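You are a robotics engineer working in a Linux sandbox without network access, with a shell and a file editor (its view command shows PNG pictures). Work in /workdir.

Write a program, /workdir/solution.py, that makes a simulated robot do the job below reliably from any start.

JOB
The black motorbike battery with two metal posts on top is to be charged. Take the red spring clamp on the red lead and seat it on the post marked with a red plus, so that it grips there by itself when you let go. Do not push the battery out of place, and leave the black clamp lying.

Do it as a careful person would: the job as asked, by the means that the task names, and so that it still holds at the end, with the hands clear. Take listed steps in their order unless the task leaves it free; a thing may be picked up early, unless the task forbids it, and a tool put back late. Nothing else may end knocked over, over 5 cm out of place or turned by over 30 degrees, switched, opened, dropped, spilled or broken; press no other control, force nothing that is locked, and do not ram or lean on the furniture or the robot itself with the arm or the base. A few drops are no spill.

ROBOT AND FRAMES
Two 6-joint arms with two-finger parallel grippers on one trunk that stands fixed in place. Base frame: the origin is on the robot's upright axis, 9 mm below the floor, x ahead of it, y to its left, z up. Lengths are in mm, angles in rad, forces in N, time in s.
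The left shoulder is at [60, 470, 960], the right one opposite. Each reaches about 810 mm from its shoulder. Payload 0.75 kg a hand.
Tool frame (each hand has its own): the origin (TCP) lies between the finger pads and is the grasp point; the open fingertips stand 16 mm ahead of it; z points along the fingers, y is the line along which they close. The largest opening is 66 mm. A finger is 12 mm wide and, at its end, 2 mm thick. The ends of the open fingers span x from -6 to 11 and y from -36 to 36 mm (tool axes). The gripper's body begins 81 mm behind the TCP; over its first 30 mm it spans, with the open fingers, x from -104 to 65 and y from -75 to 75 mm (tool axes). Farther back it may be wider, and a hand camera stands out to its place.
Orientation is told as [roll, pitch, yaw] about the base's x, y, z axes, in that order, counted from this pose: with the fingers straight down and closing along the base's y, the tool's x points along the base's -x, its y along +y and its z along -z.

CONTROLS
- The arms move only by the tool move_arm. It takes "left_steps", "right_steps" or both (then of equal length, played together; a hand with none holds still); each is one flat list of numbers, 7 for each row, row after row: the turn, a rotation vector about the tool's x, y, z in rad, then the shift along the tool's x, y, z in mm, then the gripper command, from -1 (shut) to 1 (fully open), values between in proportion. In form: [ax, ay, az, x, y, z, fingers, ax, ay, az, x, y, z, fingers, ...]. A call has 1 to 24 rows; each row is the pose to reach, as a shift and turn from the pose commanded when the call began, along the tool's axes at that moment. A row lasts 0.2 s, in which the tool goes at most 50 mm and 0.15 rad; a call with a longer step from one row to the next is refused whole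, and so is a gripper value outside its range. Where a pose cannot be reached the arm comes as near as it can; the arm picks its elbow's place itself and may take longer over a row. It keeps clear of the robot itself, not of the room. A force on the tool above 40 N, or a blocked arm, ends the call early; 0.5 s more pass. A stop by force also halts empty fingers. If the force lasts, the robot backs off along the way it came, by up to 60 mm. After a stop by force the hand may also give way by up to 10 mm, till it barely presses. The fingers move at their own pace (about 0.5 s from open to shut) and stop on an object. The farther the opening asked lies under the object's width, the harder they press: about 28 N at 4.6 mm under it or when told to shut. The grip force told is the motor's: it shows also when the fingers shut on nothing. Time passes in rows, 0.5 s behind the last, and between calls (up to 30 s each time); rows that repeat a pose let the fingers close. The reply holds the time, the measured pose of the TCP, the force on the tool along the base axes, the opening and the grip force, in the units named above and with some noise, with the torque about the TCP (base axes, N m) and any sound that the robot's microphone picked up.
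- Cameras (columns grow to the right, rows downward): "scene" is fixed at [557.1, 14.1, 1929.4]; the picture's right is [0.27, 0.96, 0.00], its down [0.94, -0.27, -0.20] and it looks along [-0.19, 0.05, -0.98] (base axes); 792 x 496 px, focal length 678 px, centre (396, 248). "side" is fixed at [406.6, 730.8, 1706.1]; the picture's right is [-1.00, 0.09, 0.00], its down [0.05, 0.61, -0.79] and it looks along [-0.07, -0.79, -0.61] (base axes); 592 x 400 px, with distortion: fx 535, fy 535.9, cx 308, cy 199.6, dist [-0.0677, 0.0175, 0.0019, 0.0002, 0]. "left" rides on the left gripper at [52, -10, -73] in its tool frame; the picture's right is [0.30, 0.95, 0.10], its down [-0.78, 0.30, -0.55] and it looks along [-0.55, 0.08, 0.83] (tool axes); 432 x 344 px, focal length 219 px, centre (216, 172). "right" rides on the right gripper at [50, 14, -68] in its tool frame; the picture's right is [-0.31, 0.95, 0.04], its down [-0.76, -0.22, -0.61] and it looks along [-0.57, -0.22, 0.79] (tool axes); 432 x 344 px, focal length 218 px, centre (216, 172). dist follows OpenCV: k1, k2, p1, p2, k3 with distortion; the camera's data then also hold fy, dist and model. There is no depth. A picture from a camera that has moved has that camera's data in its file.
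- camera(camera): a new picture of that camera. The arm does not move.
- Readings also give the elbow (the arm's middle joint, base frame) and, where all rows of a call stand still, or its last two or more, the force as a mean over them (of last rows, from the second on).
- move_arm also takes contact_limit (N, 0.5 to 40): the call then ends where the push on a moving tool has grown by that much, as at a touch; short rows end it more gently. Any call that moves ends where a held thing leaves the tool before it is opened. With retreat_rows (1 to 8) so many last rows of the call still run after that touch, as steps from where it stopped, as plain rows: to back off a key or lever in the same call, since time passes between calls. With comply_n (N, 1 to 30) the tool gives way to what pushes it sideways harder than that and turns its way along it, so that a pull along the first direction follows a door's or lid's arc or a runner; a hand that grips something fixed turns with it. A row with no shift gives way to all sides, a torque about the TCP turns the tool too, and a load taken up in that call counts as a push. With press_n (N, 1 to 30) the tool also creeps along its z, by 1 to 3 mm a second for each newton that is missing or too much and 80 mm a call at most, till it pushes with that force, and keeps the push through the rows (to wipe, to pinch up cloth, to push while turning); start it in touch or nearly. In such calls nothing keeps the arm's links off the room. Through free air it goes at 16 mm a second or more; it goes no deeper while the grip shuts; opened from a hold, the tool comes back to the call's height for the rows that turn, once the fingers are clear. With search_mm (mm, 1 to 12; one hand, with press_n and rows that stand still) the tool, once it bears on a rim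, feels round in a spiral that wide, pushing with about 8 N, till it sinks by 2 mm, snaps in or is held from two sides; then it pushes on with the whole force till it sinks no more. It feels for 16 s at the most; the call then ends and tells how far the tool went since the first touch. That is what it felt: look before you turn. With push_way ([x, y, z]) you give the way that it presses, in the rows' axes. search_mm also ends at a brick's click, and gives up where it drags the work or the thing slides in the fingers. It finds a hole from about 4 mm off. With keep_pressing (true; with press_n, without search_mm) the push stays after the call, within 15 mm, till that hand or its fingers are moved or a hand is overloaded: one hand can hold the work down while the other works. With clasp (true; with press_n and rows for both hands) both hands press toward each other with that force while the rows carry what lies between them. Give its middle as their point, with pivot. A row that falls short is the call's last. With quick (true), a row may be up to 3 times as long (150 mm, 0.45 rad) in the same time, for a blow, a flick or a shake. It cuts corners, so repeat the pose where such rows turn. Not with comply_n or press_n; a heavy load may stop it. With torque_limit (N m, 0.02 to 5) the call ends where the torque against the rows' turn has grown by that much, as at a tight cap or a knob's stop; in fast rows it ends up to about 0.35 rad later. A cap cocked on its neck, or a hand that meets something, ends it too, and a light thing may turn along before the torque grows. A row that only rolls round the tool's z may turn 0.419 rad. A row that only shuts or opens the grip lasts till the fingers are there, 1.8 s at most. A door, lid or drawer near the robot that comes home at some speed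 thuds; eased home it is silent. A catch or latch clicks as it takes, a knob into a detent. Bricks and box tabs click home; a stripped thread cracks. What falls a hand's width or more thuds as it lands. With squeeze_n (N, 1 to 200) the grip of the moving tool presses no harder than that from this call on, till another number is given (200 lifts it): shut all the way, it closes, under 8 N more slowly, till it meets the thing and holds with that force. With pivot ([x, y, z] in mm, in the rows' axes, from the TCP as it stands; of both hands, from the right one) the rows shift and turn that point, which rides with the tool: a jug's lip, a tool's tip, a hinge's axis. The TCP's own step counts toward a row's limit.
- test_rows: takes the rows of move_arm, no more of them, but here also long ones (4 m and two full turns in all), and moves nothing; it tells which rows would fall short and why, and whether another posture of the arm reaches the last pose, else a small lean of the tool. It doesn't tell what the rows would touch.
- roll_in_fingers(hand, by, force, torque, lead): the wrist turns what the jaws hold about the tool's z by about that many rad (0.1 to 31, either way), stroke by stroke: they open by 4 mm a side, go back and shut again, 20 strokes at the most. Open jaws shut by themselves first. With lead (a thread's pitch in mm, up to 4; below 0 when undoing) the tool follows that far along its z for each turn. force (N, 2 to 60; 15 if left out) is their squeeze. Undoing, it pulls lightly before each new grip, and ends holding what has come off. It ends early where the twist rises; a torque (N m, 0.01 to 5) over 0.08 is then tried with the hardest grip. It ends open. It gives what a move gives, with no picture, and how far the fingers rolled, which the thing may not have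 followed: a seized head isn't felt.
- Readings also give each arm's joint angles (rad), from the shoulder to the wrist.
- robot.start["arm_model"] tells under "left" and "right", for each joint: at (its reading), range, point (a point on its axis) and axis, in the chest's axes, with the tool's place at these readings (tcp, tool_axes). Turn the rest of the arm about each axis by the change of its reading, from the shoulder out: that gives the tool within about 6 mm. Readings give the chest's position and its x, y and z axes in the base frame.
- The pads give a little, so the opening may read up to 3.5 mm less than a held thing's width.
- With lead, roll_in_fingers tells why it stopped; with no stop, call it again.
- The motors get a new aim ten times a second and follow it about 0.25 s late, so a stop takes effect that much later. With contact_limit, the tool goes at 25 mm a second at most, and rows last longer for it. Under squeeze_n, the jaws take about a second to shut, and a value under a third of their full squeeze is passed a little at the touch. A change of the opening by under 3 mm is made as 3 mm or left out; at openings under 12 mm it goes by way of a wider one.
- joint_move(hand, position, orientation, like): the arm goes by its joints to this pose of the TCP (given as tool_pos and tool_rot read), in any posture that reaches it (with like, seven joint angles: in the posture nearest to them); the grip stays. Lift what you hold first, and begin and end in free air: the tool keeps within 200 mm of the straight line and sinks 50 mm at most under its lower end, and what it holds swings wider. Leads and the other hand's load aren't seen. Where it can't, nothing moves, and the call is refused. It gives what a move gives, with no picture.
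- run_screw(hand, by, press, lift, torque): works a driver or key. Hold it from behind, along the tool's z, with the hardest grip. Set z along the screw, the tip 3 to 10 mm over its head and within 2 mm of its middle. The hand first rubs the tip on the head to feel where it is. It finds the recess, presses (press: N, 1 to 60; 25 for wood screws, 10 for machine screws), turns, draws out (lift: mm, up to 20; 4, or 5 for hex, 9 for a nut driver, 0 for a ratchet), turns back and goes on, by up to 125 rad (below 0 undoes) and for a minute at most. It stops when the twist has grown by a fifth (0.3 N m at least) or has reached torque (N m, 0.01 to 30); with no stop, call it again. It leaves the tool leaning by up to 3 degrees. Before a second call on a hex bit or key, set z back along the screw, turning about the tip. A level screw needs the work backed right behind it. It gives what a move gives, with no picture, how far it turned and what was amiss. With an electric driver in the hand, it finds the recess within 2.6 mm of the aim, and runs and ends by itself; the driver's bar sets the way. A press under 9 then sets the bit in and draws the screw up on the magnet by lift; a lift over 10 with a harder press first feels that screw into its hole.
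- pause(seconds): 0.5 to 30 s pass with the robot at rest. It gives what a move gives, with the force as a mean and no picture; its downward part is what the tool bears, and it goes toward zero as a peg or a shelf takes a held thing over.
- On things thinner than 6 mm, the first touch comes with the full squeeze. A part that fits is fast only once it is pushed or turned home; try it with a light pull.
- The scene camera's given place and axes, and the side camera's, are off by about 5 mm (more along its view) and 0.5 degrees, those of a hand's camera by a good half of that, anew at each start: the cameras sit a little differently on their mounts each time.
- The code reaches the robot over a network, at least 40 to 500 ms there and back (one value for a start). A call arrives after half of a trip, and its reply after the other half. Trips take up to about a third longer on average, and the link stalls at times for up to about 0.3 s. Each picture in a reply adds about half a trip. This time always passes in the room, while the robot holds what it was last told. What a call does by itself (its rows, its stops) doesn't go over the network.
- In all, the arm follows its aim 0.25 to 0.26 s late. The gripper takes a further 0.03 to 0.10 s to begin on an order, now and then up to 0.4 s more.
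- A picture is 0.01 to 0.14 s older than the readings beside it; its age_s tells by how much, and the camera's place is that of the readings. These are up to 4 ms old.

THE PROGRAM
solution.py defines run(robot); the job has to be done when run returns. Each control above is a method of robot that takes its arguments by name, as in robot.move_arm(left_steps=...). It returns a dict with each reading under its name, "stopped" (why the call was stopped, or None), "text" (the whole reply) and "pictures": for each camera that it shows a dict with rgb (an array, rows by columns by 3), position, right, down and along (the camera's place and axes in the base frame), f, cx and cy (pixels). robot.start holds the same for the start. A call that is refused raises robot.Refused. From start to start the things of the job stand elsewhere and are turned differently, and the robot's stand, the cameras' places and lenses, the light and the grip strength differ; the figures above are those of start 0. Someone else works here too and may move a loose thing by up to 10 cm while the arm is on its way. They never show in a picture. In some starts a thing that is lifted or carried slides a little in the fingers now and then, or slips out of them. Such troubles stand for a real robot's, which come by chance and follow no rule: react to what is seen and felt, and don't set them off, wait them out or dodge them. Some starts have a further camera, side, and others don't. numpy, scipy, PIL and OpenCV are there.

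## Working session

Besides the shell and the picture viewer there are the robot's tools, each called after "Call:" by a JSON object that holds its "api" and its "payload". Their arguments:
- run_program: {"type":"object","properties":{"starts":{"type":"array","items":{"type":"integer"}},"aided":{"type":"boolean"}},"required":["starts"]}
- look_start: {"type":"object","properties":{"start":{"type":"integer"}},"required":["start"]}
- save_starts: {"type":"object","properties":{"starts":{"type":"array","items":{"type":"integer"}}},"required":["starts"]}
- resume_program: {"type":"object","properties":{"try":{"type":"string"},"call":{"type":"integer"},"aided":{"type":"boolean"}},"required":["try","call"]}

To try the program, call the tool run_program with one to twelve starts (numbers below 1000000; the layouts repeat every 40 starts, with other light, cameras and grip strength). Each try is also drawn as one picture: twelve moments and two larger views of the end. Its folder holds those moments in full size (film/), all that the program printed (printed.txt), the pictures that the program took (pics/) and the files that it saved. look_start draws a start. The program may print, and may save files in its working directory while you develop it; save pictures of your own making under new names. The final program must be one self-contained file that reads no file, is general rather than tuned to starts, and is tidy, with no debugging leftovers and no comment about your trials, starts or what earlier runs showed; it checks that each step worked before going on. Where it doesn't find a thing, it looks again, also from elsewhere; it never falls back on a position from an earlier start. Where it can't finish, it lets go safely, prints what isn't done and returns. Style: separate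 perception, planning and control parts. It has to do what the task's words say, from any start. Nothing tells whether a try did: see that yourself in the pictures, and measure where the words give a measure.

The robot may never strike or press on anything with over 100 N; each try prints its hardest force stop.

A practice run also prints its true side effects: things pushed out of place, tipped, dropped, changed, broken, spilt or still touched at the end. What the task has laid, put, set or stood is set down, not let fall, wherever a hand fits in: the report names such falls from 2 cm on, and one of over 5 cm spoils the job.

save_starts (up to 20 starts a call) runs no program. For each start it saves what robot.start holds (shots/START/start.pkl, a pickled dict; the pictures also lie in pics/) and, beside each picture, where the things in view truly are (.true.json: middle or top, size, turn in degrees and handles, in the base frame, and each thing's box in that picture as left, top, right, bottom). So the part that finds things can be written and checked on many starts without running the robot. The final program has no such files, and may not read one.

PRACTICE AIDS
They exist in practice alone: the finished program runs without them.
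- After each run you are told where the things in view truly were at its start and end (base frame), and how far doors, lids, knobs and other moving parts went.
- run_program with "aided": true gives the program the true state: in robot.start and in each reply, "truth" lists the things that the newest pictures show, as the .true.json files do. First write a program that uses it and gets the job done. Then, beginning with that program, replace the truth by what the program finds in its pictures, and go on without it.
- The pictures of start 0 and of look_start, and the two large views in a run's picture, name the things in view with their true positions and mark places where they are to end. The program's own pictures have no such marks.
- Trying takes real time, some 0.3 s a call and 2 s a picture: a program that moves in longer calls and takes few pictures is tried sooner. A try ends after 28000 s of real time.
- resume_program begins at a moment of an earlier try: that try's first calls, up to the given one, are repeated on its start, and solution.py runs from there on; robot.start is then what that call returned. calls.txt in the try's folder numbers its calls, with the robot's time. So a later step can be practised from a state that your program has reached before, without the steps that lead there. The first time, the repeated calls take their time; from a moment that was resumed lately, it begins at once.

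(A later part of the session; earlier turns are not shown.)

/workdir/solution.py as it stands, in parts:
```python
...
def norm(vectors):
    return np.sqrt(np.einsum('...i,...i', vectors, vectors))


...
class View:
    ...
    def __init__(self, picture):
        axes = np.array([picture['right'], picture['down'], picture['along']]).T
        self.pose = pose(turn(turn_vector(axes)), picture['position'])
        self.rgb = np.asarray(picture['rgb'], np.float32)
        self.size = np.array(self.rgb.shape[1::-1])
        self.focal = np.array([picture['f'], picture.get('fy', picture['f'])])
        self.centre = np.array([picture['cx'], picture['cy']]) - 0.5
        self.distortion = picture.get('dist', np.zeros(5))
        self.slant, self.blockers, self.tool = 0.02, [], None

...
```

View /tmp/ends.png

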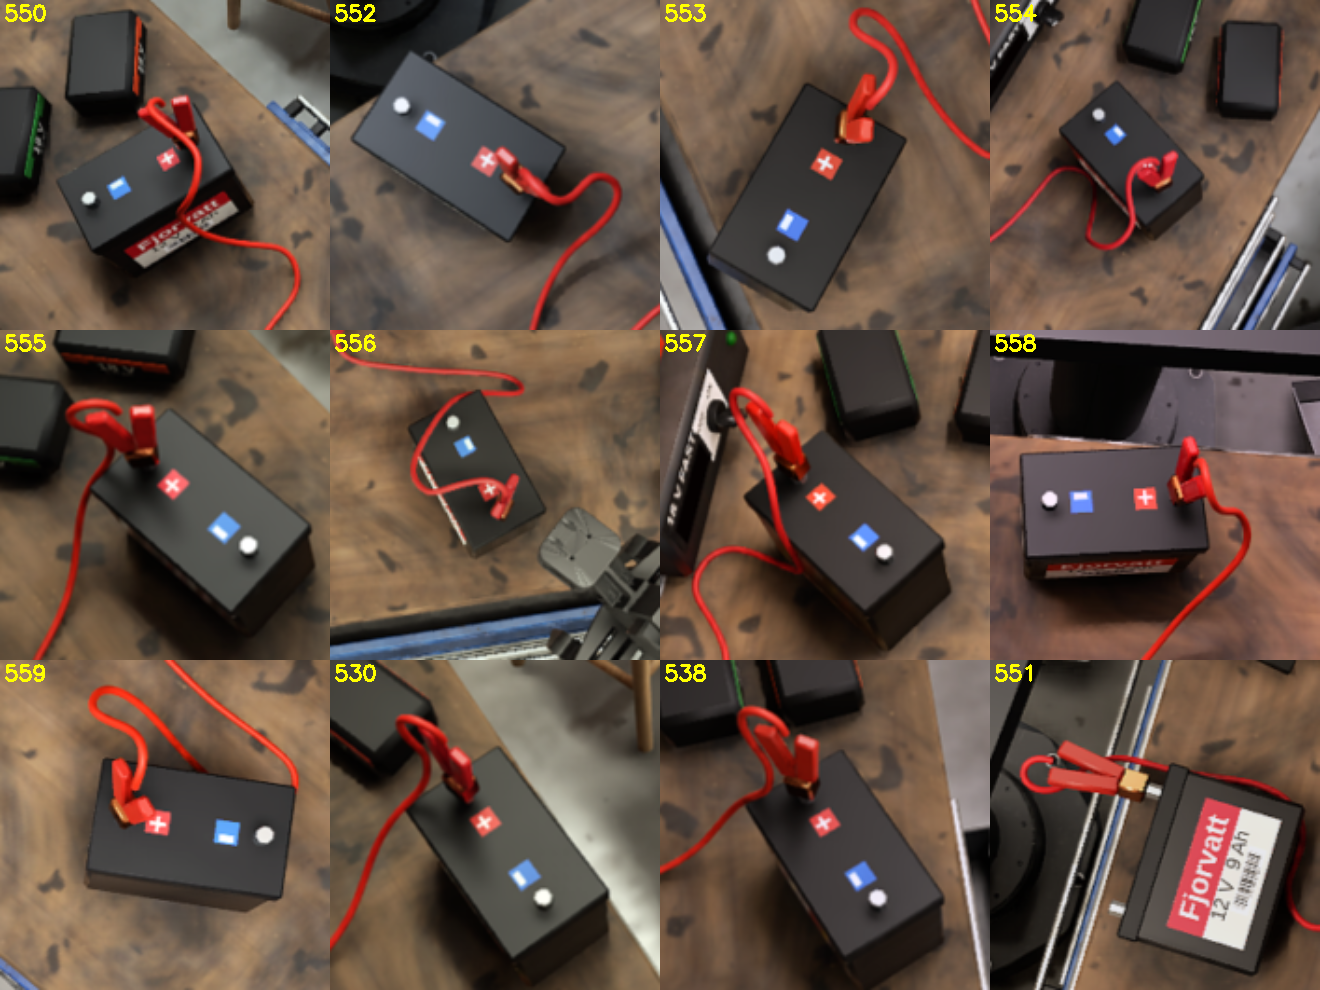

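View /workdir/runs/063_start551/film.png

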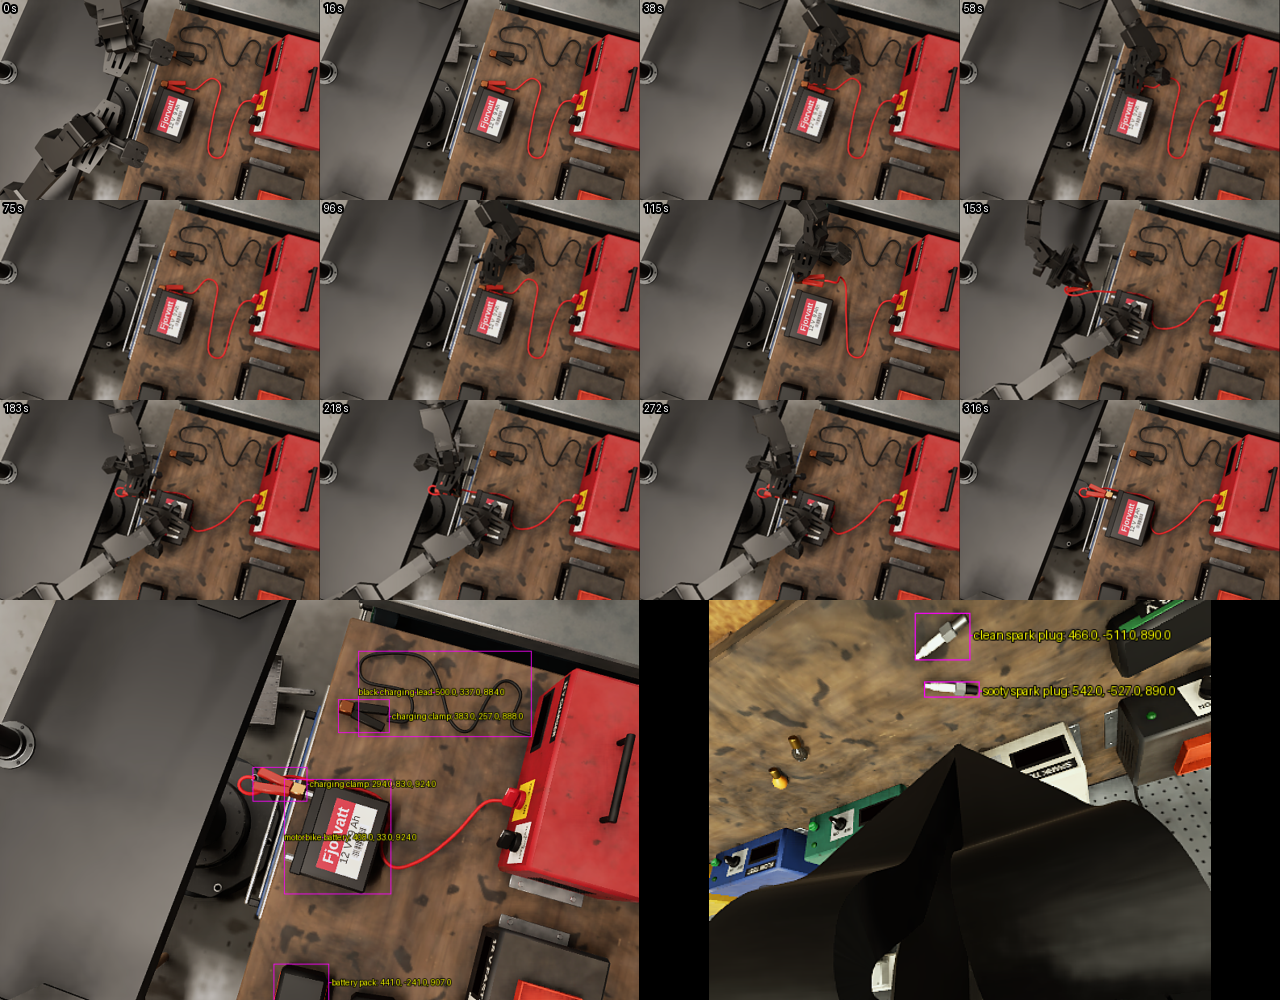

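Call:
{"api": "run_program", "payload": {"starts": [600,605,609,613,615,619,622,629,606,616,626,604]}}

```text
start 600: the program ran to its end; ended at 116 s after 41 calls; force stops 0; side effects: none; picture: runs/064_start600/film.png
truly, at the start (base frame, mm): charging clamp middle [410.0, 46.0, 896.0], turned -93.0 degrees; motorbike battery middle [496.0, -129.0, 959.0], turned 55.0 degrees; charging clamp middle [415.0, 166.0, 896.0], turned -93.0 degrees; battery pack middle [418.0, -341.0, 915.0], turned -100.0 degrees; battery pack middle [537.0, -365.0, 915.0], turned -87.0 degrees; black charging lead middle [546.0, 231.0, 892.0]; screwdriver middle [365.0, -2.0, 760.0], turned -91.0 degrees; red charging lead middle [589.0, -6.0, 893.0]; clean spark plug middle [453.0, -502.0, 898.0], turned 48.0 degrees; tool pack charger switch middle [671.0, -281.0, 946.0], turned to 0.0 degrees (shut 0.0, open 90.0)
truly, at the end (base frame, mm): charging clamp middle [523.0, -81.0, 1070.0], turned -114.0 degrees; motorbike battery middle [496.0, -129.0, 959.0], turned 55.0 degrees; clean spark plug middle [453.0, -502.0, 898.0], turned 48.0 degrees; battery pack middle [418.0, -341.0, 915.0], turned -100.0 degrees; battery pack middle [537.0, -365.0, 915.0], turned -87.0 degrees; sooty spark plug middle [510.0, -660.0, 898.0], turned 17.0 degrees; charging clamp middle [415.0, 166.0, 896.0], turned -93.0 degrees
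truly, parts that move: tool pack charger switch turns from 0 (shut) to 90 (open) degrees: 0 at the start, 0 to 0 on the way, 0 at the end; battery charger switch turns from 0 (shut) to 90 (open) degrees: 0 at the start, 0 to 0 on the way, 0 at the end; electrics bench first drawer slides from 0 (shut) to 440 (open) mm: 65 at the start, 65 to 65 on the way, 65 at the end; charger mode dial turns from 0 (shut) to 90 (open) degrees: 0 at the start, 0 to 0 on the way, 0 at the end
The red clamp grips the plus post.

start 605: the program ran to its end; ended at 104 s after 44 calls; force stops 0; side effects: none; picture: runs/064_start605/film.png
truly, at the start (base frame, mm): charging clamp middle [377.0, 196.0, 884.0], turned -91.0 degrees; motorbike battery middle [480.0, 56.0, 948.0], turned -18.0 degrees; clean spark plug middle [435.0, -464.0, 886.0], turned -18.0 degrees; charging clamp middle [379.0, 316.0, 884.0], turned -91.0 degrees; sooty spark plug middle [496.0, -507.0, 886.0], turned 19.0 degrees; red charging lead middle [554.0, 147.0, 880.0]; black charging lead middle [502.0, 376.0, 880.0]; battery pack middle [393.0, -185.0, 903.0], turned -138.0 degrees; charger mode dial middle [652.0, 153.0, 962.0], turned to 0.0 degrees (shut 0.0, open 90.0); spark plug tester switch middle [640.0, -494.0, 934.0], turned to 0.0 degrees (shut 0.0, open 90.0); battery charger switch middle [653.0, 226.0, 934.0], turned to 0.0 degrees (shut 0.0, open 90.0); spark plug tester test button middle [642.0, -574.0, 917.0], slid to -0.0 (shut 0.0, open 5.0); battery pack middle [527.0, -196.0, 903.0], turned -83.0 degrees; spark plug tester hood middle [737.0, -471.0, 1053.0], turned to -0.0 degrees (shut 0.0, open 100.0)
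truly, at the end (base frame, mm): charging clamp middle [527.0, 41.0, 1061.0], turned -174.0 degrees; motorbike battery middle [479.0, 57.0, 948.0], turned -18.0 degrees; clean spark plug middle [435.0, -464.0, 886.0], turned -18.0 degrees; sooty spark plug middle [496.0, -507.0, 886.0], turned 19.0 degrees; charging clamp middle [379.0, 316.0, 884.0], turned -91.0 degrees; black charging lead middle [502.0, 376.0, 880.0]; battery pack middle [393.0, -185.0, 903.0], turned -138.0 degrees; spark plug tester switch middle [640.0, -494.0, 934.0], turned to 0.0 degrees (shut 0.0, open 90.0); spark plug tester test button middle [642.0, -574.0, 917.0], slid to -0.0 (shut 0.0, open 5.0); battery pack middle [527.0, -196.0, 903.0], turned -83.0 degrees; hand brush middle [418.0, 835.0, 916.0], turned -96.0 degrees; spark plug tester hood middle [737.0, -471.0, 1053.0], turned to -0.0 degrees (shut 0.0, open 100.0)
truly, parts that move: charger mode dial turns from 0 (shut) to 90 (open) degrees: 0 at the start, 0 to 0 on the way, 0 at the end; spark plug tester switch turns from 0 (shut) to 90 (open) degrees: 0 at the start, 0 to 0 on the way, 0 at the end; battery charger switch turns from 0 (shut) to 90 (open) degrees: 0 at the start, 0 to 0 on the way, 0 at the end; spark plug tester test button slides from 0 (shut) to 5 (open) mm: -0 at the start, -0 to -0 on the way, -0 at the end; spark plug tester hood turns from 0 (shut) to 100 (open) degrees: -0 at the start, -0 to -0 on the way, -0 at the end; electrics bench first drawer slides from 0 (shut) to 440 (open) mm: 0 at the start, 0 to 0 on the way, 0 at the end; tool pack charger switch turns from 0 (shut) to 90 (open) degrees: 0 at the start, 0 to 0 on the way, 0 at the end; electrics bench second drawer slides from 0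 (shut) to 440 (open) mm: 0 at the start, 0 to 0 on the way, 0 at the end
The red clamp grips the plus post.

start 609: the program ran to its end; ended at 218 s after 89 calls; force stops 0; side effects: none; picture: runs/064_start609/film.png
truly, at the start (base frame, mm): charging clamp middle [381.0, 222.0, 886.0], turned -90.0 degrees; motorbike battery middle [518.0, 60.0, 950.0], turned 34.0 degrees; clean spark plug middle [445.0, -424.0, 887.0], turned 3.0 degrees; charging clamp middle [380.0, 342.0, 886.0], turned -90.0 degrees; sooty spark plug middle [519.0, -502.0, 887.0], turned 26.0 degrees; red charging lead middle [560.0, 175.0, 882.0]; black charging lead middle [511.0, 404.0, 882.0]; battery pack middle [401.0, -162.0, 904.0], turned -114.0 degrees; tail lamp bulb middle [473.0, -738.0, 889.0], turned -30.0 degrees; charger mode dial middle [656.0, 184.0, 963.0], turned to 0.0 degrees (shut 0.0, open 90.0); spark plug tester switch middle [658.0, -463.0, 935.0], turned to 0.0 degrees (shut 0.0, open 90.0); battery charger switch middle [656.0, 257.0, 935.0], turned to 0.0 degrees (shut 0.0, open 90.0); spark plug tester test button middle [661.0, -543.0, 918.0], slid to -0.0 (shut 0.0, open 5.0)
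truly, at the end (base frame, mm): charging clamp middle [559.0, 84.0, 1063.0], turned -151.0 degrees; motorbike battery middle [518.0, 57.0, 950.0], turned 33.0 degrees; clean spark plug middle [445.0, -424.0, 887.0], turned 3.0 degrees; sooty spark plug middle [519.0, -502.0, 887.0], turned 26.0 degrees; charging clamp middle [380.0, 342.0, 886.0], turned -90.0 degrees; black charging lead middle [511.0, 404.0, 882.0]; battery pack middle [401.0, -162.0, 904.0], turned -114.0 degrees; tail lamp bulb middle [473.0, -738.0, 889.0], turned -30.0 degrees; spark plug tester switch middle [658.0, -463.0, 935.0], turned to 0.0 degrees (shut 0.0, open 90.0); spark plug tester test button middle [661.0, -543.0, 918.0], slid to -0.0 (shut 0.0, open 5.0)
truly, parts that move: charger mode dial turns from 0 (shut) to 90 (open) degrees: 0 at the start, 0 to 0 on the way, 0 at the end; spark plug tester switch turns from 0 (shut) to 90 (open) degrees: 0 at the start, 0 to 0 on the way, 0 at the end; battery charger switch turns from 0 (shut) to 90 (open) degrees: 0 at the start, 0 to 0 on the way, 0 at the end; spark plug tester test button slides from 0 (shut) to 5 (open) mm: -0 at the start, -0 to -0 on the way, -0 at the end; electrics bench first drawer slides from 0 (shut) to 440 (open) mm: 0 at the start, 0 to 0 on the way, 0 at the end; electrics bench second drawer slides from 0 (shut) to 440 (open) mm: 0 at the start, 0 to 0 on the way, 0 at the end; tool pack charger switch turns from 0 (shut) to 90 (open) degrees: 0 at the start, 0 to 0 on the way, 0 at the end; electrics bench third drawer slides from 0 (shut) to 440 (open) mm: 38.9 at the start, 38.9 to 38.9 on the way, 38.9 at the end
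Setback: the left arm: stopped in row 9 (left hand): the held thing left the tool; the commanded pose is now the measured one.
Setback: the left arm: stopped in row 4 (left hand): the held thing left the tool; the commanded pose is now the measured one.
The red clamp grips the plus post.

start 613: the program ran to its end; ended at 186 s after 76 calls; force stops 0; side effects: none; picture: runs/064_start613/film.png
truly, at the start (base frame, mm): charging clamp middle [357.0, 34.0, 885.0], turned -91.0 degrees; motorbike battery middle [442.0, -80.0, 948.0], turned 158.0 degrees; charging clamp middle [358.0, 154.0, 885.0], turned -91.0 degrees; black charging lead middle [463.0, 217.0, 881.0]; battery pack middle [375.0, -361.0, 903.0], turned -118.0 degrees; red charging lead middle [540.0, -14.0, 881.0]; charger mode dial middle [632.0, -7.0, 962.0], turned to 0.0 degrees (shut 0.0, open 90.0); battery charger switch middle [633.0, 66.0, 935.0], turned to 0.0 degrees (shut 0.0, open 90.0); battery pack middle [509.0, -362.0, 903.0], turned -98.0 degrees
truly, at the end (base frame, mm): charging clamp middle [394.0, -64.0, 1057.0], turned -117.0 degrees; motorbike battery middle [444.0, -85.0, 945.0], turned 157.0 degrees; battery pack middle [375.0, -361.0, 903.0], turned -118.0 degrees; clean spark plug middle [405.0, -527.0, 887.0], turned -5.0 degrees; battery pack middle [509.0, -362.0, 903.0], turned -98.0 degrees; sooty spark plug middle [481.0, -668.0, 887.0], turned 19.0 degrees; black charging lead middle [463.0, 217.0, 881.0]; spark plug tester switch middle [625.0, -654.0, 935.0], turned to 0.0 degrees (shut 0.0, open 90.0)
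truly, parts that move: charger mode dial turns from 0 (shut) to 90 (open) degrees: 0 at the start, 0 to 0 on the way, 0 at the end; battery charger switch turns from 0 (shut) to 90 (open) degrees: 0 at the start, 0 to 0 on the way, 0 at the end; spark plug tester switch turns from 0 (shut) to 90 (open) degrees: 0 at the start, 0 to 0 on the way, 0 at the end; electrics bench first drawer slides from 0 (shut) to 440 (open) mm: 0 at the start, 0 to 0 on the way, 0 at the end; electrics bench second drawer slides from 0 (shut) to 440 (open) mm: 0 at the start, 0 to 0 on the way, 0 at the end; tool pack charger switch turns from 0 (shut) to 90 (open) degrees: 0 at the start, 0 to 0 on the way, 0 at the end; electrics bench third drawer slides from 0 (shut) to 440 (open) mm: 0 at the start, 0 to 0 on the way, 0 at the end
Setback: the left arm: stopped in row 6 (left hand): the held thing left the tool; the commanded pose is now the measured one.
The red clamp grips the plus post.

start 615: the program ran to its end; ended at 123 s after 43 calls; force stops 0; side effects: none; picture: runs/064_start615/film.png
truly, at the start (base frame, mm): charging clamp middle [406.0, 188.0, 879.0], turned -94.0 degrees; motorbike battery middle [483.0, 25.0, 941.0], turned -17.0 degrees; clean spark plug middle [384.0, -440.0, 880.0], turned 13.0 degrees; charging clamp middle [414.0, 308.0, 879.0], turned -94.0 degrees; sooty spark plug middle [493.0, -519.0, 880.0], turned 16.0 degrees; battery pack middle [400.0, -203.0, 897.0], turned -131.0 degrees; spark plug tester switch middle [638.0, -513.0, 928.0], turned to 0.0 degrees (shut 0.0, open 90.0); battery pack middle [541.0, -230.0, 897.0], turned -91.0 degrees; black charging lead middle [538.0, 388.0, 875.0]; red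 charging lead middle [582.0, 133.0, 875.0]; spark plug tester test button middle [636.0, -593.0, 911.0], slid to -0.0 (shut 0.0, open 5.0); tail lamp bulb middle [436.0, -776.0, 882.0], turned -34.0 degrees; spark plug tester hood middle [736.0, -494.0, 1048.0], turned to -0.0 degrees (shut 0.0, open 100.0)
truly, at the end (base frame, mm): charging clamp middle [532.0, 11.0, 1054.0], turned -171.0 degrees; motorbike battery middle [483.0, 26.0, 941.0], turned -17.0 degrees; clean spark plug middle [384.0, -440.0, 880.0], turned 13.0 degrees; sooty spark plug middle [493.0, -519.0, 880.0], turned 16.0 degrees; charging clamp middle [414.0, 308.0, 879.0], turned -94.0 degrees; battery pack middle [400.0, -203.0, 897.0], turned -131.0 degrees; black charging lead middle [538.0, 388.0, 875.0]; spark plug tester switch middle [638.0, -513.0, 928.0], turned to 0.0 degrees (shut 0.0, open 90.0); battery pack middle [541.0, -230.0, 897.0], turned -91.0 degrees; spark plug tester test button middle [636.0, -593.0, 911.0], slid to -0.0 (shut 0.0, open 5.0); tail lamp bulb middle [436.0, -776.0, 882.0], turned -34.0 degrees; spark plug tester hood middle [736.0, -494.0, 1048.0], turned to -0.0 degrees (shut 0.0, open 100.0)
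truly, parts that move: spark plug tester switch turns from 0 (shut) to 90 (open) degrees: 0 at the start, 0 to 0 on the way, 0 at the end; spark plug tester test button slides from 0 (shut) to 5 (open) mm: -0 at the start, -0 to -0 on the way, -0 at the end; spark plug tester hood turns from 0 (shut) to 100 (open) degrees: -0 at the start, -0 to -0 on the way, -0 at the end; charger mode dial turns from 0 (shut) to 90 (open) degrees: 0 at the start, 0 to 0 on the way, 0 at the end; battery charger switch turns from 0 (shut) to 90 (open) degrees: 0 at the start, 0 to 0 on the way, 0 at the end; electrics bench first drawer slides from 0 (shut) to 440 (open) mm: 0 at the start, 0 to 0 on the way, 0 at the end; electrics bench second drawer slides from 0 (shut) to 440 (open) mm: 0 at the start, 0 to 0 on the way, 0 at the end; tool pack charger switch turns from 0 (shut) to 90 (open) degrees: 0 at the start, 0 to 0 on the way, 0 at the end
The red clamp grips the plus post.

start 619: the program ran to its end; ended at 134 s after 55 calls; force stops 0; side effects: none; picture: runs/064_start619/film.png
truly, at the start (base frame, mm): charging clamp middle [630.0, -325.0, 890.0], turned -134.0 degrees; motorbike battery middle [592.0, -558.0, 953.0], turned -68.0 degrees; battery pack middle [374.0, -628.0, 908.0], turned -135.0 degrees
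truly, at the end (base frame, mm): charging clamp middle [606.0, -611.0, 1064.0], turned -77.0 degrees; motorbike battery middle [592.0, -558.0, 953.0], turned -68.0 degrees; battery pack middle [374.0, -628.0, 908.0], turned -135.0 degrees; battery pack middle [469.0, -725.0, 908.0], turned -87.0 degrees; red charging lead middle [686.0, -540.0, 963.0]
truly, parts that move: charger mode dial turns from 0 (shut) to 90 (open) degrees: 0 at the start, 0 to 0 on the way, 0 at the end; battery charger switch turns from 0 (shut) to 90 (open) degrees: 0 at the start, 0 to 0 on the way, 0 at the end; electrics bench first drawer slides from 0 (shut) to 440 (open) mm: 0 at the start, 0 to 0 on the way, 0 at the end; tool pack charger switch turns from 0 (shut) to 90 (open) degrees: 0 at the start, 0 to 0 on the way, 0 at the end; electrics bench second drawer slides from 0 (shut) to 440 (open) mm: 0 at the start, 0 to 0 on the way, 0 at the end; electrics bench third drawer slides from 0 (shut) to 440 (open) mm: 0 at the start, 0 to 0 on the way, 0 at the end; injectors drawer slides from 0 (shut) to 133 (open) mm: 0 at the start, 0 to 0 on the way, 0 at the end; spark plug tester switch turns from 0 (shut) to 90 (open) degrees: 0 at the start, 0 to 0 on the way, 0 at the end
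The red clamp grips the plus post.

start 622: the program ran to its end; ended at 255 s after 97 calls; force stops 1, the hardest at 40 N; side effects: none; picture: runs/064_start622/film.png
truly, at the start (base frame, mm): charging clamp middle [404.0, 63.0, 891.0], turned -90.0 degrees; motorbike battery middle [499.0, -80.0, 954.0], turned -138.0 degrees; charging clamp middle [404.0, 183.0, 891.0], turned -90.0 degrees; battery pack middle [424.0, -327.0, 909.0], turned -71.0 degrees; black charging lead middle [496.0, 234.0, 887.0]; red charging lead middle [586.0, 15.0, 887.0]; battery pack middle [565.0, -332.0, 909.0], turned -126.0 degrees
truly, at the end (base frame, mm): charging clamp middle [457.0, -114.0, 1063.0], turned -121.0 degrees; motorbike battery middle [495.0, -76.0, 951.0], turned -135.0 degrees; battery pack middle [424.0, -327.0, 909.0], turned -71.0 degrees; hand brush middle [435.0, 703.0, 922.0], turned -95.0 degrees; clean spark plug middle [510.0, -530.0, 892.0], turned 0.0 degrees; sooty spark plug middle [533.0, -638.0, 892.0], turned 20.0 degrees; battery pack middle [565.0, -332.0, 909.0], turned -126.0 degrees; black charging lead middle [496.0, 234.0, 887.0]; charging clamp middle [404.0, 183.0, 891.0], turned -90.0 degrees
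truly, parts that move: charger mode dial turns from 0 (shut) to 90 (open) degrees: 0 at the start, 0 to 0 on the way, 0 at the end; battery charger switch turns from 0 (shut) to 90 (open) degrees: 0 at the start, 0 to 0 on the way, 0 at the end; electrics bench first drawer slides from 0 (shut) to 440 (open) mm: 0 at the start, 0 to 0 on the way, 0 at the end; electrics bench second drawer slides from 0 (shut) to 440 (open) mm: 0 at the start, 0 to 0 on the way, 0 at the end; tool pack charger switch turns from 0 (shut) to 90 (open) degrees: 0 at the start, 0 to 0 on the way, 0 at the end; electrics bench third drawer slides from 0 (shut) to 440 (open) mm: 0 at the start, 0 to 0 on the way, 0 at the end
Setback: the clamp has shifted too far between the fingers.
The red clamp grips the plus post.

start 629: the program ran to its end; ended at 141 s after 64 calls; force stops 0; side effects: none; picture: runs/064_start629/film.png
truly, at the start (base frame, mm): charging clamp middle [532.0, -422.0, 891.0], turned -129.0 degrees; motorbike battery middle [514.0, -673.0, 954.0], turned -64.0 degrees; charging clamp middle [608.0, -328.0, 891.0], turned -129.0 degrees
truly, at the end (base frame, mm): charging clamp middle [535.0, -723.0, 1063.0], turned -91.0 degrees; motorbike battery middle [513.0, -674.0, 952.0], turned -65.0 degrees; battery pack middle [312.0, -733.0, 910.0], turned -125.0 degrees; red charging lead middle [617.0, -644.0, 978.0]; charging clamp middle [608.0, -328.0, 891.0], turned -129.0 degrees
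truly, parts that move: charger mode dial turns from 0 (shut) to 90 (open) degrees: 0 at the start, 0 to 0 on the way, 0 at the end; electrics bench first drawer slides from 0 (shut) to 440 (open) mm: 58.9 at the start, 58.9 to 58.9 on the way, 58.9 at the end; battery charger switch turns from 0 (shut) to 90 (open) degrees: 0 at the start, 0 to 0 on the way, 0 at the end; electrics bench second drawer slides from 0 (shut) to 440 (open) mm: 32.8 at the start, 32.8 to 32.8 on the way, 32.8 at the end; tool pack charger switch turns from 0 (shut) to 90 (open) degrees: 0 at the start, 0 to 0 on the way, 0 at the end; electrics bench third drawer slides from 0 (shut) to 440 (open) mm: 0 at the start, 0 to 0 on the way, 0 at the end; injectors drawer slides from 0 (shut) to 133 (open) mm: 25.7 at the start, 25.7 to 25.7 on the way, 25.7 at the end; clips drawer slides from 0 (shut) to 133 (open) mm: 0 at the start, 0 to 0 on the way, 0 at the end
The red clamp grips the plus post.

start 606: the program ran to its end; ended at 130 s after 47 calls; force stops 0; side effects: none; picture: runs/064_start606/film.png
truly, at the start (base frame, mm): charging clamp middle [440.0, 164.0, 884.0], turned -88.0 degrees; motorbike battery middle [450.0, 26.0, 945.0], turned 115.0 degrees; charging clamp middle [436.0, 284.0, 884.0], turned -88.0 degrees; battery pack middle [477.0, -231.0, 903.0], turned -105.0 degrees; red charging lead middle [597.0, 137.0, 880.0]; black charging lead middle [555.0, 363.0, 880.0]; battery pack middle [608.0, -222.0, 903.0], turned -90.0 degrees
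truly, at the end (base frame, mm): charging clamp middle [428.0, 75.0, 1056.0], turned -104.0 degrees; motorbike battery middle [450.0, 26.0, 945.0], turned 115.0 degrees; charging clamp middle [436.0, 284.0, 884.0], turned -88.0 degrees; clean spark plug middle [559.0, -411.0, 886.0], turned 44.0 degrees; black charging lead middle [555.0, 363.0, 880.0]; sooty spark plug middle [570.0, -589.0, 886.0], turned 27.0 degrees; battery pack middle [477.0, -231.0, 903.0], turned -105.0 degrees; hand brush middle [451.0, 804.0, 916.0], turned -93.0 degrees
truly, parts that move: battery charger switch turns from 0 (shut) to 90 (open) degrees: 0 at the start, 0 to 0 on the way, 0 at the end; charger mode dial turns from 0 (shut) to 90 (open) degrees: 0 at the start, 0 to 0 on the way, 0 at the end; electrics bench first drawer slides from 0 (shut) to 440 (open) mm: 0 at the start, 0 to 0 on the way, 0 at the end; electrics bench second drawer slides from 0 (shut) to 440 (open) mm: 0 at the start, 0 to 0 on the way, 0 at the end; electrics bench third drawer slides from 0 (shut) to 440 (open) mm: 74.1 at the start, 74.1 to 74.1 on the way, 74.1 at the end; tool pack charger switch turns from 0 (shut) to 90 (open) degrees: 0 at the start, 0 to 0 on the way, 0 at the end
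The red clamp grips the plus post.

start 616: the program ran to its end; ended at 92 s after 38 calls; force stops 0; side effects: none; picture: runs/064_start616/film.png
truly, at the start (base frame, mm): charging clamp middle [356.0, 177.0, 893.0], turned -84.0 degrees; motorbike battery middle [470.0, 39.0, 953.0], turned 87.0 degrees; charging clamp middle [344.0, 296.0, 893.0], turned -84.0 degrees; clean spark plug middle [466.0, -473.0, 894.0], turned 83.0 degrees; sooty spark plug middle [558.0, -507.0, 894.0], turned 26.0 degrees; red charging lead middle [562.0, 154.0, 889.0]; black charging lead middle [467.0, 395.0, 888.0]; battery pack middle [423.0, -201.0, 911.0], turned -55.0 degrees; charger mode dial middle [635.0, 167.0, 970.0], turned to 0.0 degrees (shut 0.0, open 90.0); battery charger switch middle [627.0, 240.0, 942.0], turned to 0.0 degrees (shut 0.0, open 90.0); battery pack middle [558.0, -210.0, 911.0], turned -72.0 degrees
truly, at the end (base frame, mm): charging clamp middle [472.0, 92.0, 1064.0], turned -107.0 degrees; motorbike battery middle [470.0, 39.0, 953.0], turned 87.0 degrees; clean spark plug middle [466.0, -473.0, 894.0], turned 83.0 degrees; black charging lead middle [467.0, 395.0, 888.0]; charging clamp middle [344.0, 296.0, 893.0], turned -84.0 degrees; sooty spark plug middle [558.0, -507.0, 894.0], turned 26.0 degrees; battery pack middle [423.0, -201.0, 911.0], turned -55.0 degrees; battery pack middle [558.0, -210.0, 911.0], turned -72.0 degrees
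truly, parts that move: charger mode dial turns from 0 (shut) to 90 (open) degrees: 0 at the start, 0 to 0 on the way, 0 at the end; battery charger switch turns from 0 (shut) to 90 (open) degrees: 0 at the start, 0 to 0 on the way, 0 at the end; electrics bench first drawer slides from 0 (shut) to 440 (open) mm: 0 at the start, 0 to 0 on the way, 0 at the end; tool pack charger switch turns from 0 (shut) to 90 (open) degrees: 0 at the start, 0 to 0 on the way, 0 at the end; electrics bench second drawer slides from 0 (shut) to 440 (open) mm: 0 at the start, 0 to 0 on the way, 0 at the end; electrics bench third drawer slides from 0 (shut) to 440 (open) mm: 0 at the start, 0 to 0 on the way, 0 at the end
The red clamp grips the plus post.

start 626: the program ran to its end; ended at 105 s after 42 calls; force stops 0; side effects: none; picture: runs/064_start626/film.png
truly, at the start (base frame, mm): charging clamp middle [447.0, 74.0, 895.0], turned -96.0 degrees; motorbike battery middle [493.0, -32.0, 956.0], turned 158.0 degrees; charging clamp middle [459.0, 194.0, 895.0], turned -96.0 degrees; battery pack middle [435.0, -312.0, 914.0], turned -88.0 degrees; battery pack middle [569.0, -332.0, 914.0], turned -58.0 degrees
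truly, at the end (base frame, mm): charging clamp middle [443.0, -11.0, 1067.0], turned -114.0 degrees; motorbike battery middle [493.0, -32.0, 956.0], turned 158.0 degrees; clean spark plug middle [422.0, -542.0, 897.0], turned 57.0 degrees; battery pack middle [435.0, -312.0, 914.0], turned -88.0 degrees; battery pack middle [569.0, -332.0, 914.0], turned -58.0 degrees; sooty spark plug middle [535.0, -659.0, 897.0], turned -20.0 degrees; charging clamp middle [459.0, 194.0, 895.0], turned -96.0 degrees
truly, parts that move: battery charger switch turns from 0 (shut) to 90 (open) degrees: 0 at the start, 0 to 0 on the way, 0 at the end; charger mode dial turns from 0 (shut) to 90 (open) degrees: 0 at the start, 0 to 0 on the way, 0 at the end; electrics bench first drawer slides from 0 (shut) to 440 (open) mm: 29.2 at the start, 29.2 to 29.2 on the way, 29.2 at the end; electrics bench second drawer slides from 0 (shut) to 440 (open) mm: 0 at the start, 0 to 0 on the way, 0 at the end; electrics bench third drawer slides from 0 (shut) to 440 (open) mm: 0 at the start, 0 to 0 on the way, 0 at the end; tool pack charger switch turns from 0 (shut) to 90 (open) degrees: 0 at the start, 0 to 0 on the way, 0 at the end
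The red clamp grips the plus post.

start 604: the program ran to its end; ended at 97 s after 39 calls; force stops 0; side effects: none; picture: runs/064_start604/film.png
truly, at the start (base frame, mm): charging clamp middle [455.0, 112.0, 894.0], turned -86.0 degrees; motorbike battery middle [454.0, -42.0, 954.0], turned -164.0 degrees; charging clamp middle [447.0, 232.0, 894.0], turned -86.0 degrees; battery pack middle [520.0, -283.0, 912.0], turned -82.0 degrees
truly, at the end (base frame, mm): charging clamp middle [402.0, -57.0, 1066.0], turned -125.0 degrees; motorbike battery middle [454.0, -42.0, 954.0], turned -164.0 degrees; battery pack middle [520.0, -283.0, 912.0], turned -82.0 degrees; charging clamp middle [447.0, 232.0, 894.0], turned -86.0 degrees; clean spark plug middle [611.0, -487.0, 895.0], turned 40.0 degrees; black charging lead middle [596.0, 332.0, 890.0]
truly, parts that move: battery charger switch turns from 0 (shut) to 90 (open) degrees: 0 at the start, 0 to 0 on the way, 0 at the end; charger mode dial turns from 0 (shut) to 90 (open) degrees: 0 at the start, 0 to 0 on the way, 0 at the end; electrics bench first drawer slides from 0 (shut) to 440 (open) mm: 0 at the start, 0 to 0 on the way, 0 at the end; electrics bench second drawer slides from 0 (shut) to 440 (open) mm: 0 at the start, 0 to 0 on the way, 0 at the end; tool pack charger switch turns from 0 (shut) to 90 (open) degrees: 0 at the start, 0 to 0 on the way, 0 at the end; electrics bench third drawer slides from 0 (shut) to 440 (open) mm: 51.7 at the start, 51.7 to 51.7 on the way, 51.7 at the end
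The red clamp grips the plus post.
```

```bash
cd /workdir; md5sum solution.py runs/064_start622/solution.py; grep -n -i "stop" runs/064_start622/calls.txt | cut -c1-260 | head; tail -9 runs/064_start622/calls.txt | cut -c1-160; python3 - <<'E'
import numpy as np,json,glob,cv2
D={600:((523,-81,1070),(496,-129,959),55,(496,-129)),605:((527,41,1061),(479,57,948),-18,(480,56)),609:((559,84,1063),(518,57,950),33,(518,60)),613:((394,-64,1057),(444,-85,945),157,(442,-80)),615:((532,11,1054),(483,26,941),-17,(483,25)),619:((606,-611,1064),(592,-558,953),-68,(592,-558)),622:((457,-114,1063),(495,-76,951),-135,(499,-80)),629:((535,-723,1063),(513,-674,952),-65,(514,-673)),606:((428,75,1056),(450,26,945),115,(450,26)),616:((472,92,1064),(470,39,953),87,(470,39)),626:((443,-11,1067),(493,-32,956),158,(493,-32)),604:((402,-57,1066),(454,-42,954),-164,(454,-42))}
ims=[]
for s,(c,b,y,b0) in D.items():
    a=np.radians(y);d=np.subtract(c,b);u=np.array([np.cos(a),np.sin(a),0]);v=np.array([-u[1],u[0],0])
    print(s,'along %.1f across %.1f up %d'%(d@u,d@v,d[2]),'dist %.1f'%np.linalg.norm(d),'battery moved %.0f'%np.hypot(b[0]-b0[0],b[1]-b0[1]))
    j=json.load(open(f'runs/064_start{s}/pics/000_scene.json'))
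    fs=[f for f in sorted(glob.glob(f'runs/064_start{s}/film/*')) if f.endswith(('png','jpg')) and cv2.imread(f).shape[1]>600]
    im=cv2.imread(fs[-1]);p=(np.add(c,b)/2)-j['position'];k=im.shape[1]/792
    x,y=[k*(j['f']*(p@j[n])/(p@j['along'])+j[m]) for n,m in(('right','cx'),('down','cy'))]
    t=cv2.resize(cv2.getRectSubPix(im,(int(220*k),)*2,(x,y)),(330,330));cv2.putText(t,str(s),(4,20),0,.7,(0,255,255),2);ims.append(t)
cv2.imwrite('/tmp/ends.png',np.vstack([np.hstack(ims[i:i+4]) for i in (0,4,8)]))
E
grep -c "left the tool" runs/06[34]_*/printed.txt | grep -v ":0"; grep -h Setback runs/06[34]_*/printed.txt | grep -v "left the tool"
```

```text
77e49b3d19bfd85aa60aa2fb6bffc40b  solution.py
77e49b3d19bfd85aa60aa2fb6bffc40b  runs/064_start622/solution.py
89 229.3 s move_arm
90 232.0 s move_arm
91 236.0 s move_arm
92 237.7 s move_arm
93 240.3 s move_arm
94 240.6 s camera
95 248.2 s move_arm
96 253.8 s move_arm
97 254.7 s move_arm
600 along 54.8 across 5.4 up 111 dist 123.9 battery moved 0
605 along 50.6 across -0.4 up 113 dist 123.8 battery moved 1
609 along 49.1 across 0.3 up 113 dist 123.2 battery moved 3
613 along 54.2 across 0.2 up 112 dist 124.4 battery moved 5
615 along 51.2 across -0.0 up 113 dist 124.1 battery moved 1
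619 along 54.4 across -6.9 up 111 dist 123.8 battery moved 0
622 along 53.7 across -0.0 up 112 dist 124.2 battery moved 6
629 along 53.7 across -0.8 up 111 dist 123.3 battery moved 1
606 along 53.7 across -0.8 up 111 dist 123.3 battery moved 0
616 along 53.0 across 0.8 up 111 dist 123.0 battery moved 0
626 along 54.2 across -0.7 up 111 dist 123.5 battery moved 0
604 along 54.1 across 0.1 up 112 dist 124.4 battery moved 0
runs/063_start530/printed.txt:2
runs/063_start551/printed.txt:1
runs/064_start609/printed.txt:2
runs/064_start613/printed.txt:1
Setback: the clamp is not to be seen between the fingers.
Setback: the clamp has shifted too far between the fingers.
Setback: the clamp has shifted too far between the fingers.
```

View /tmp/ends.png

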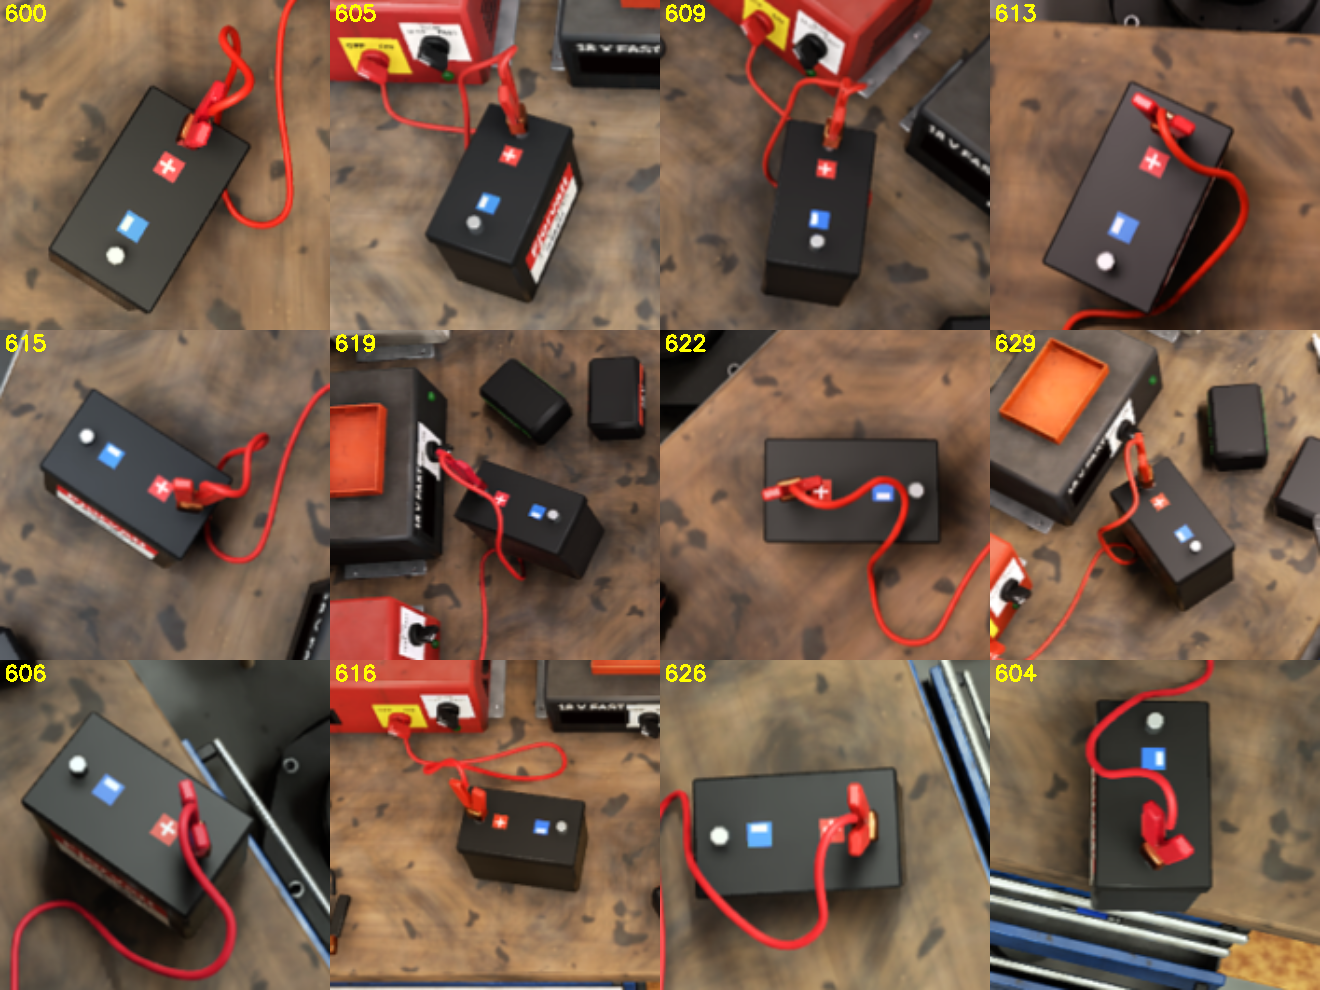

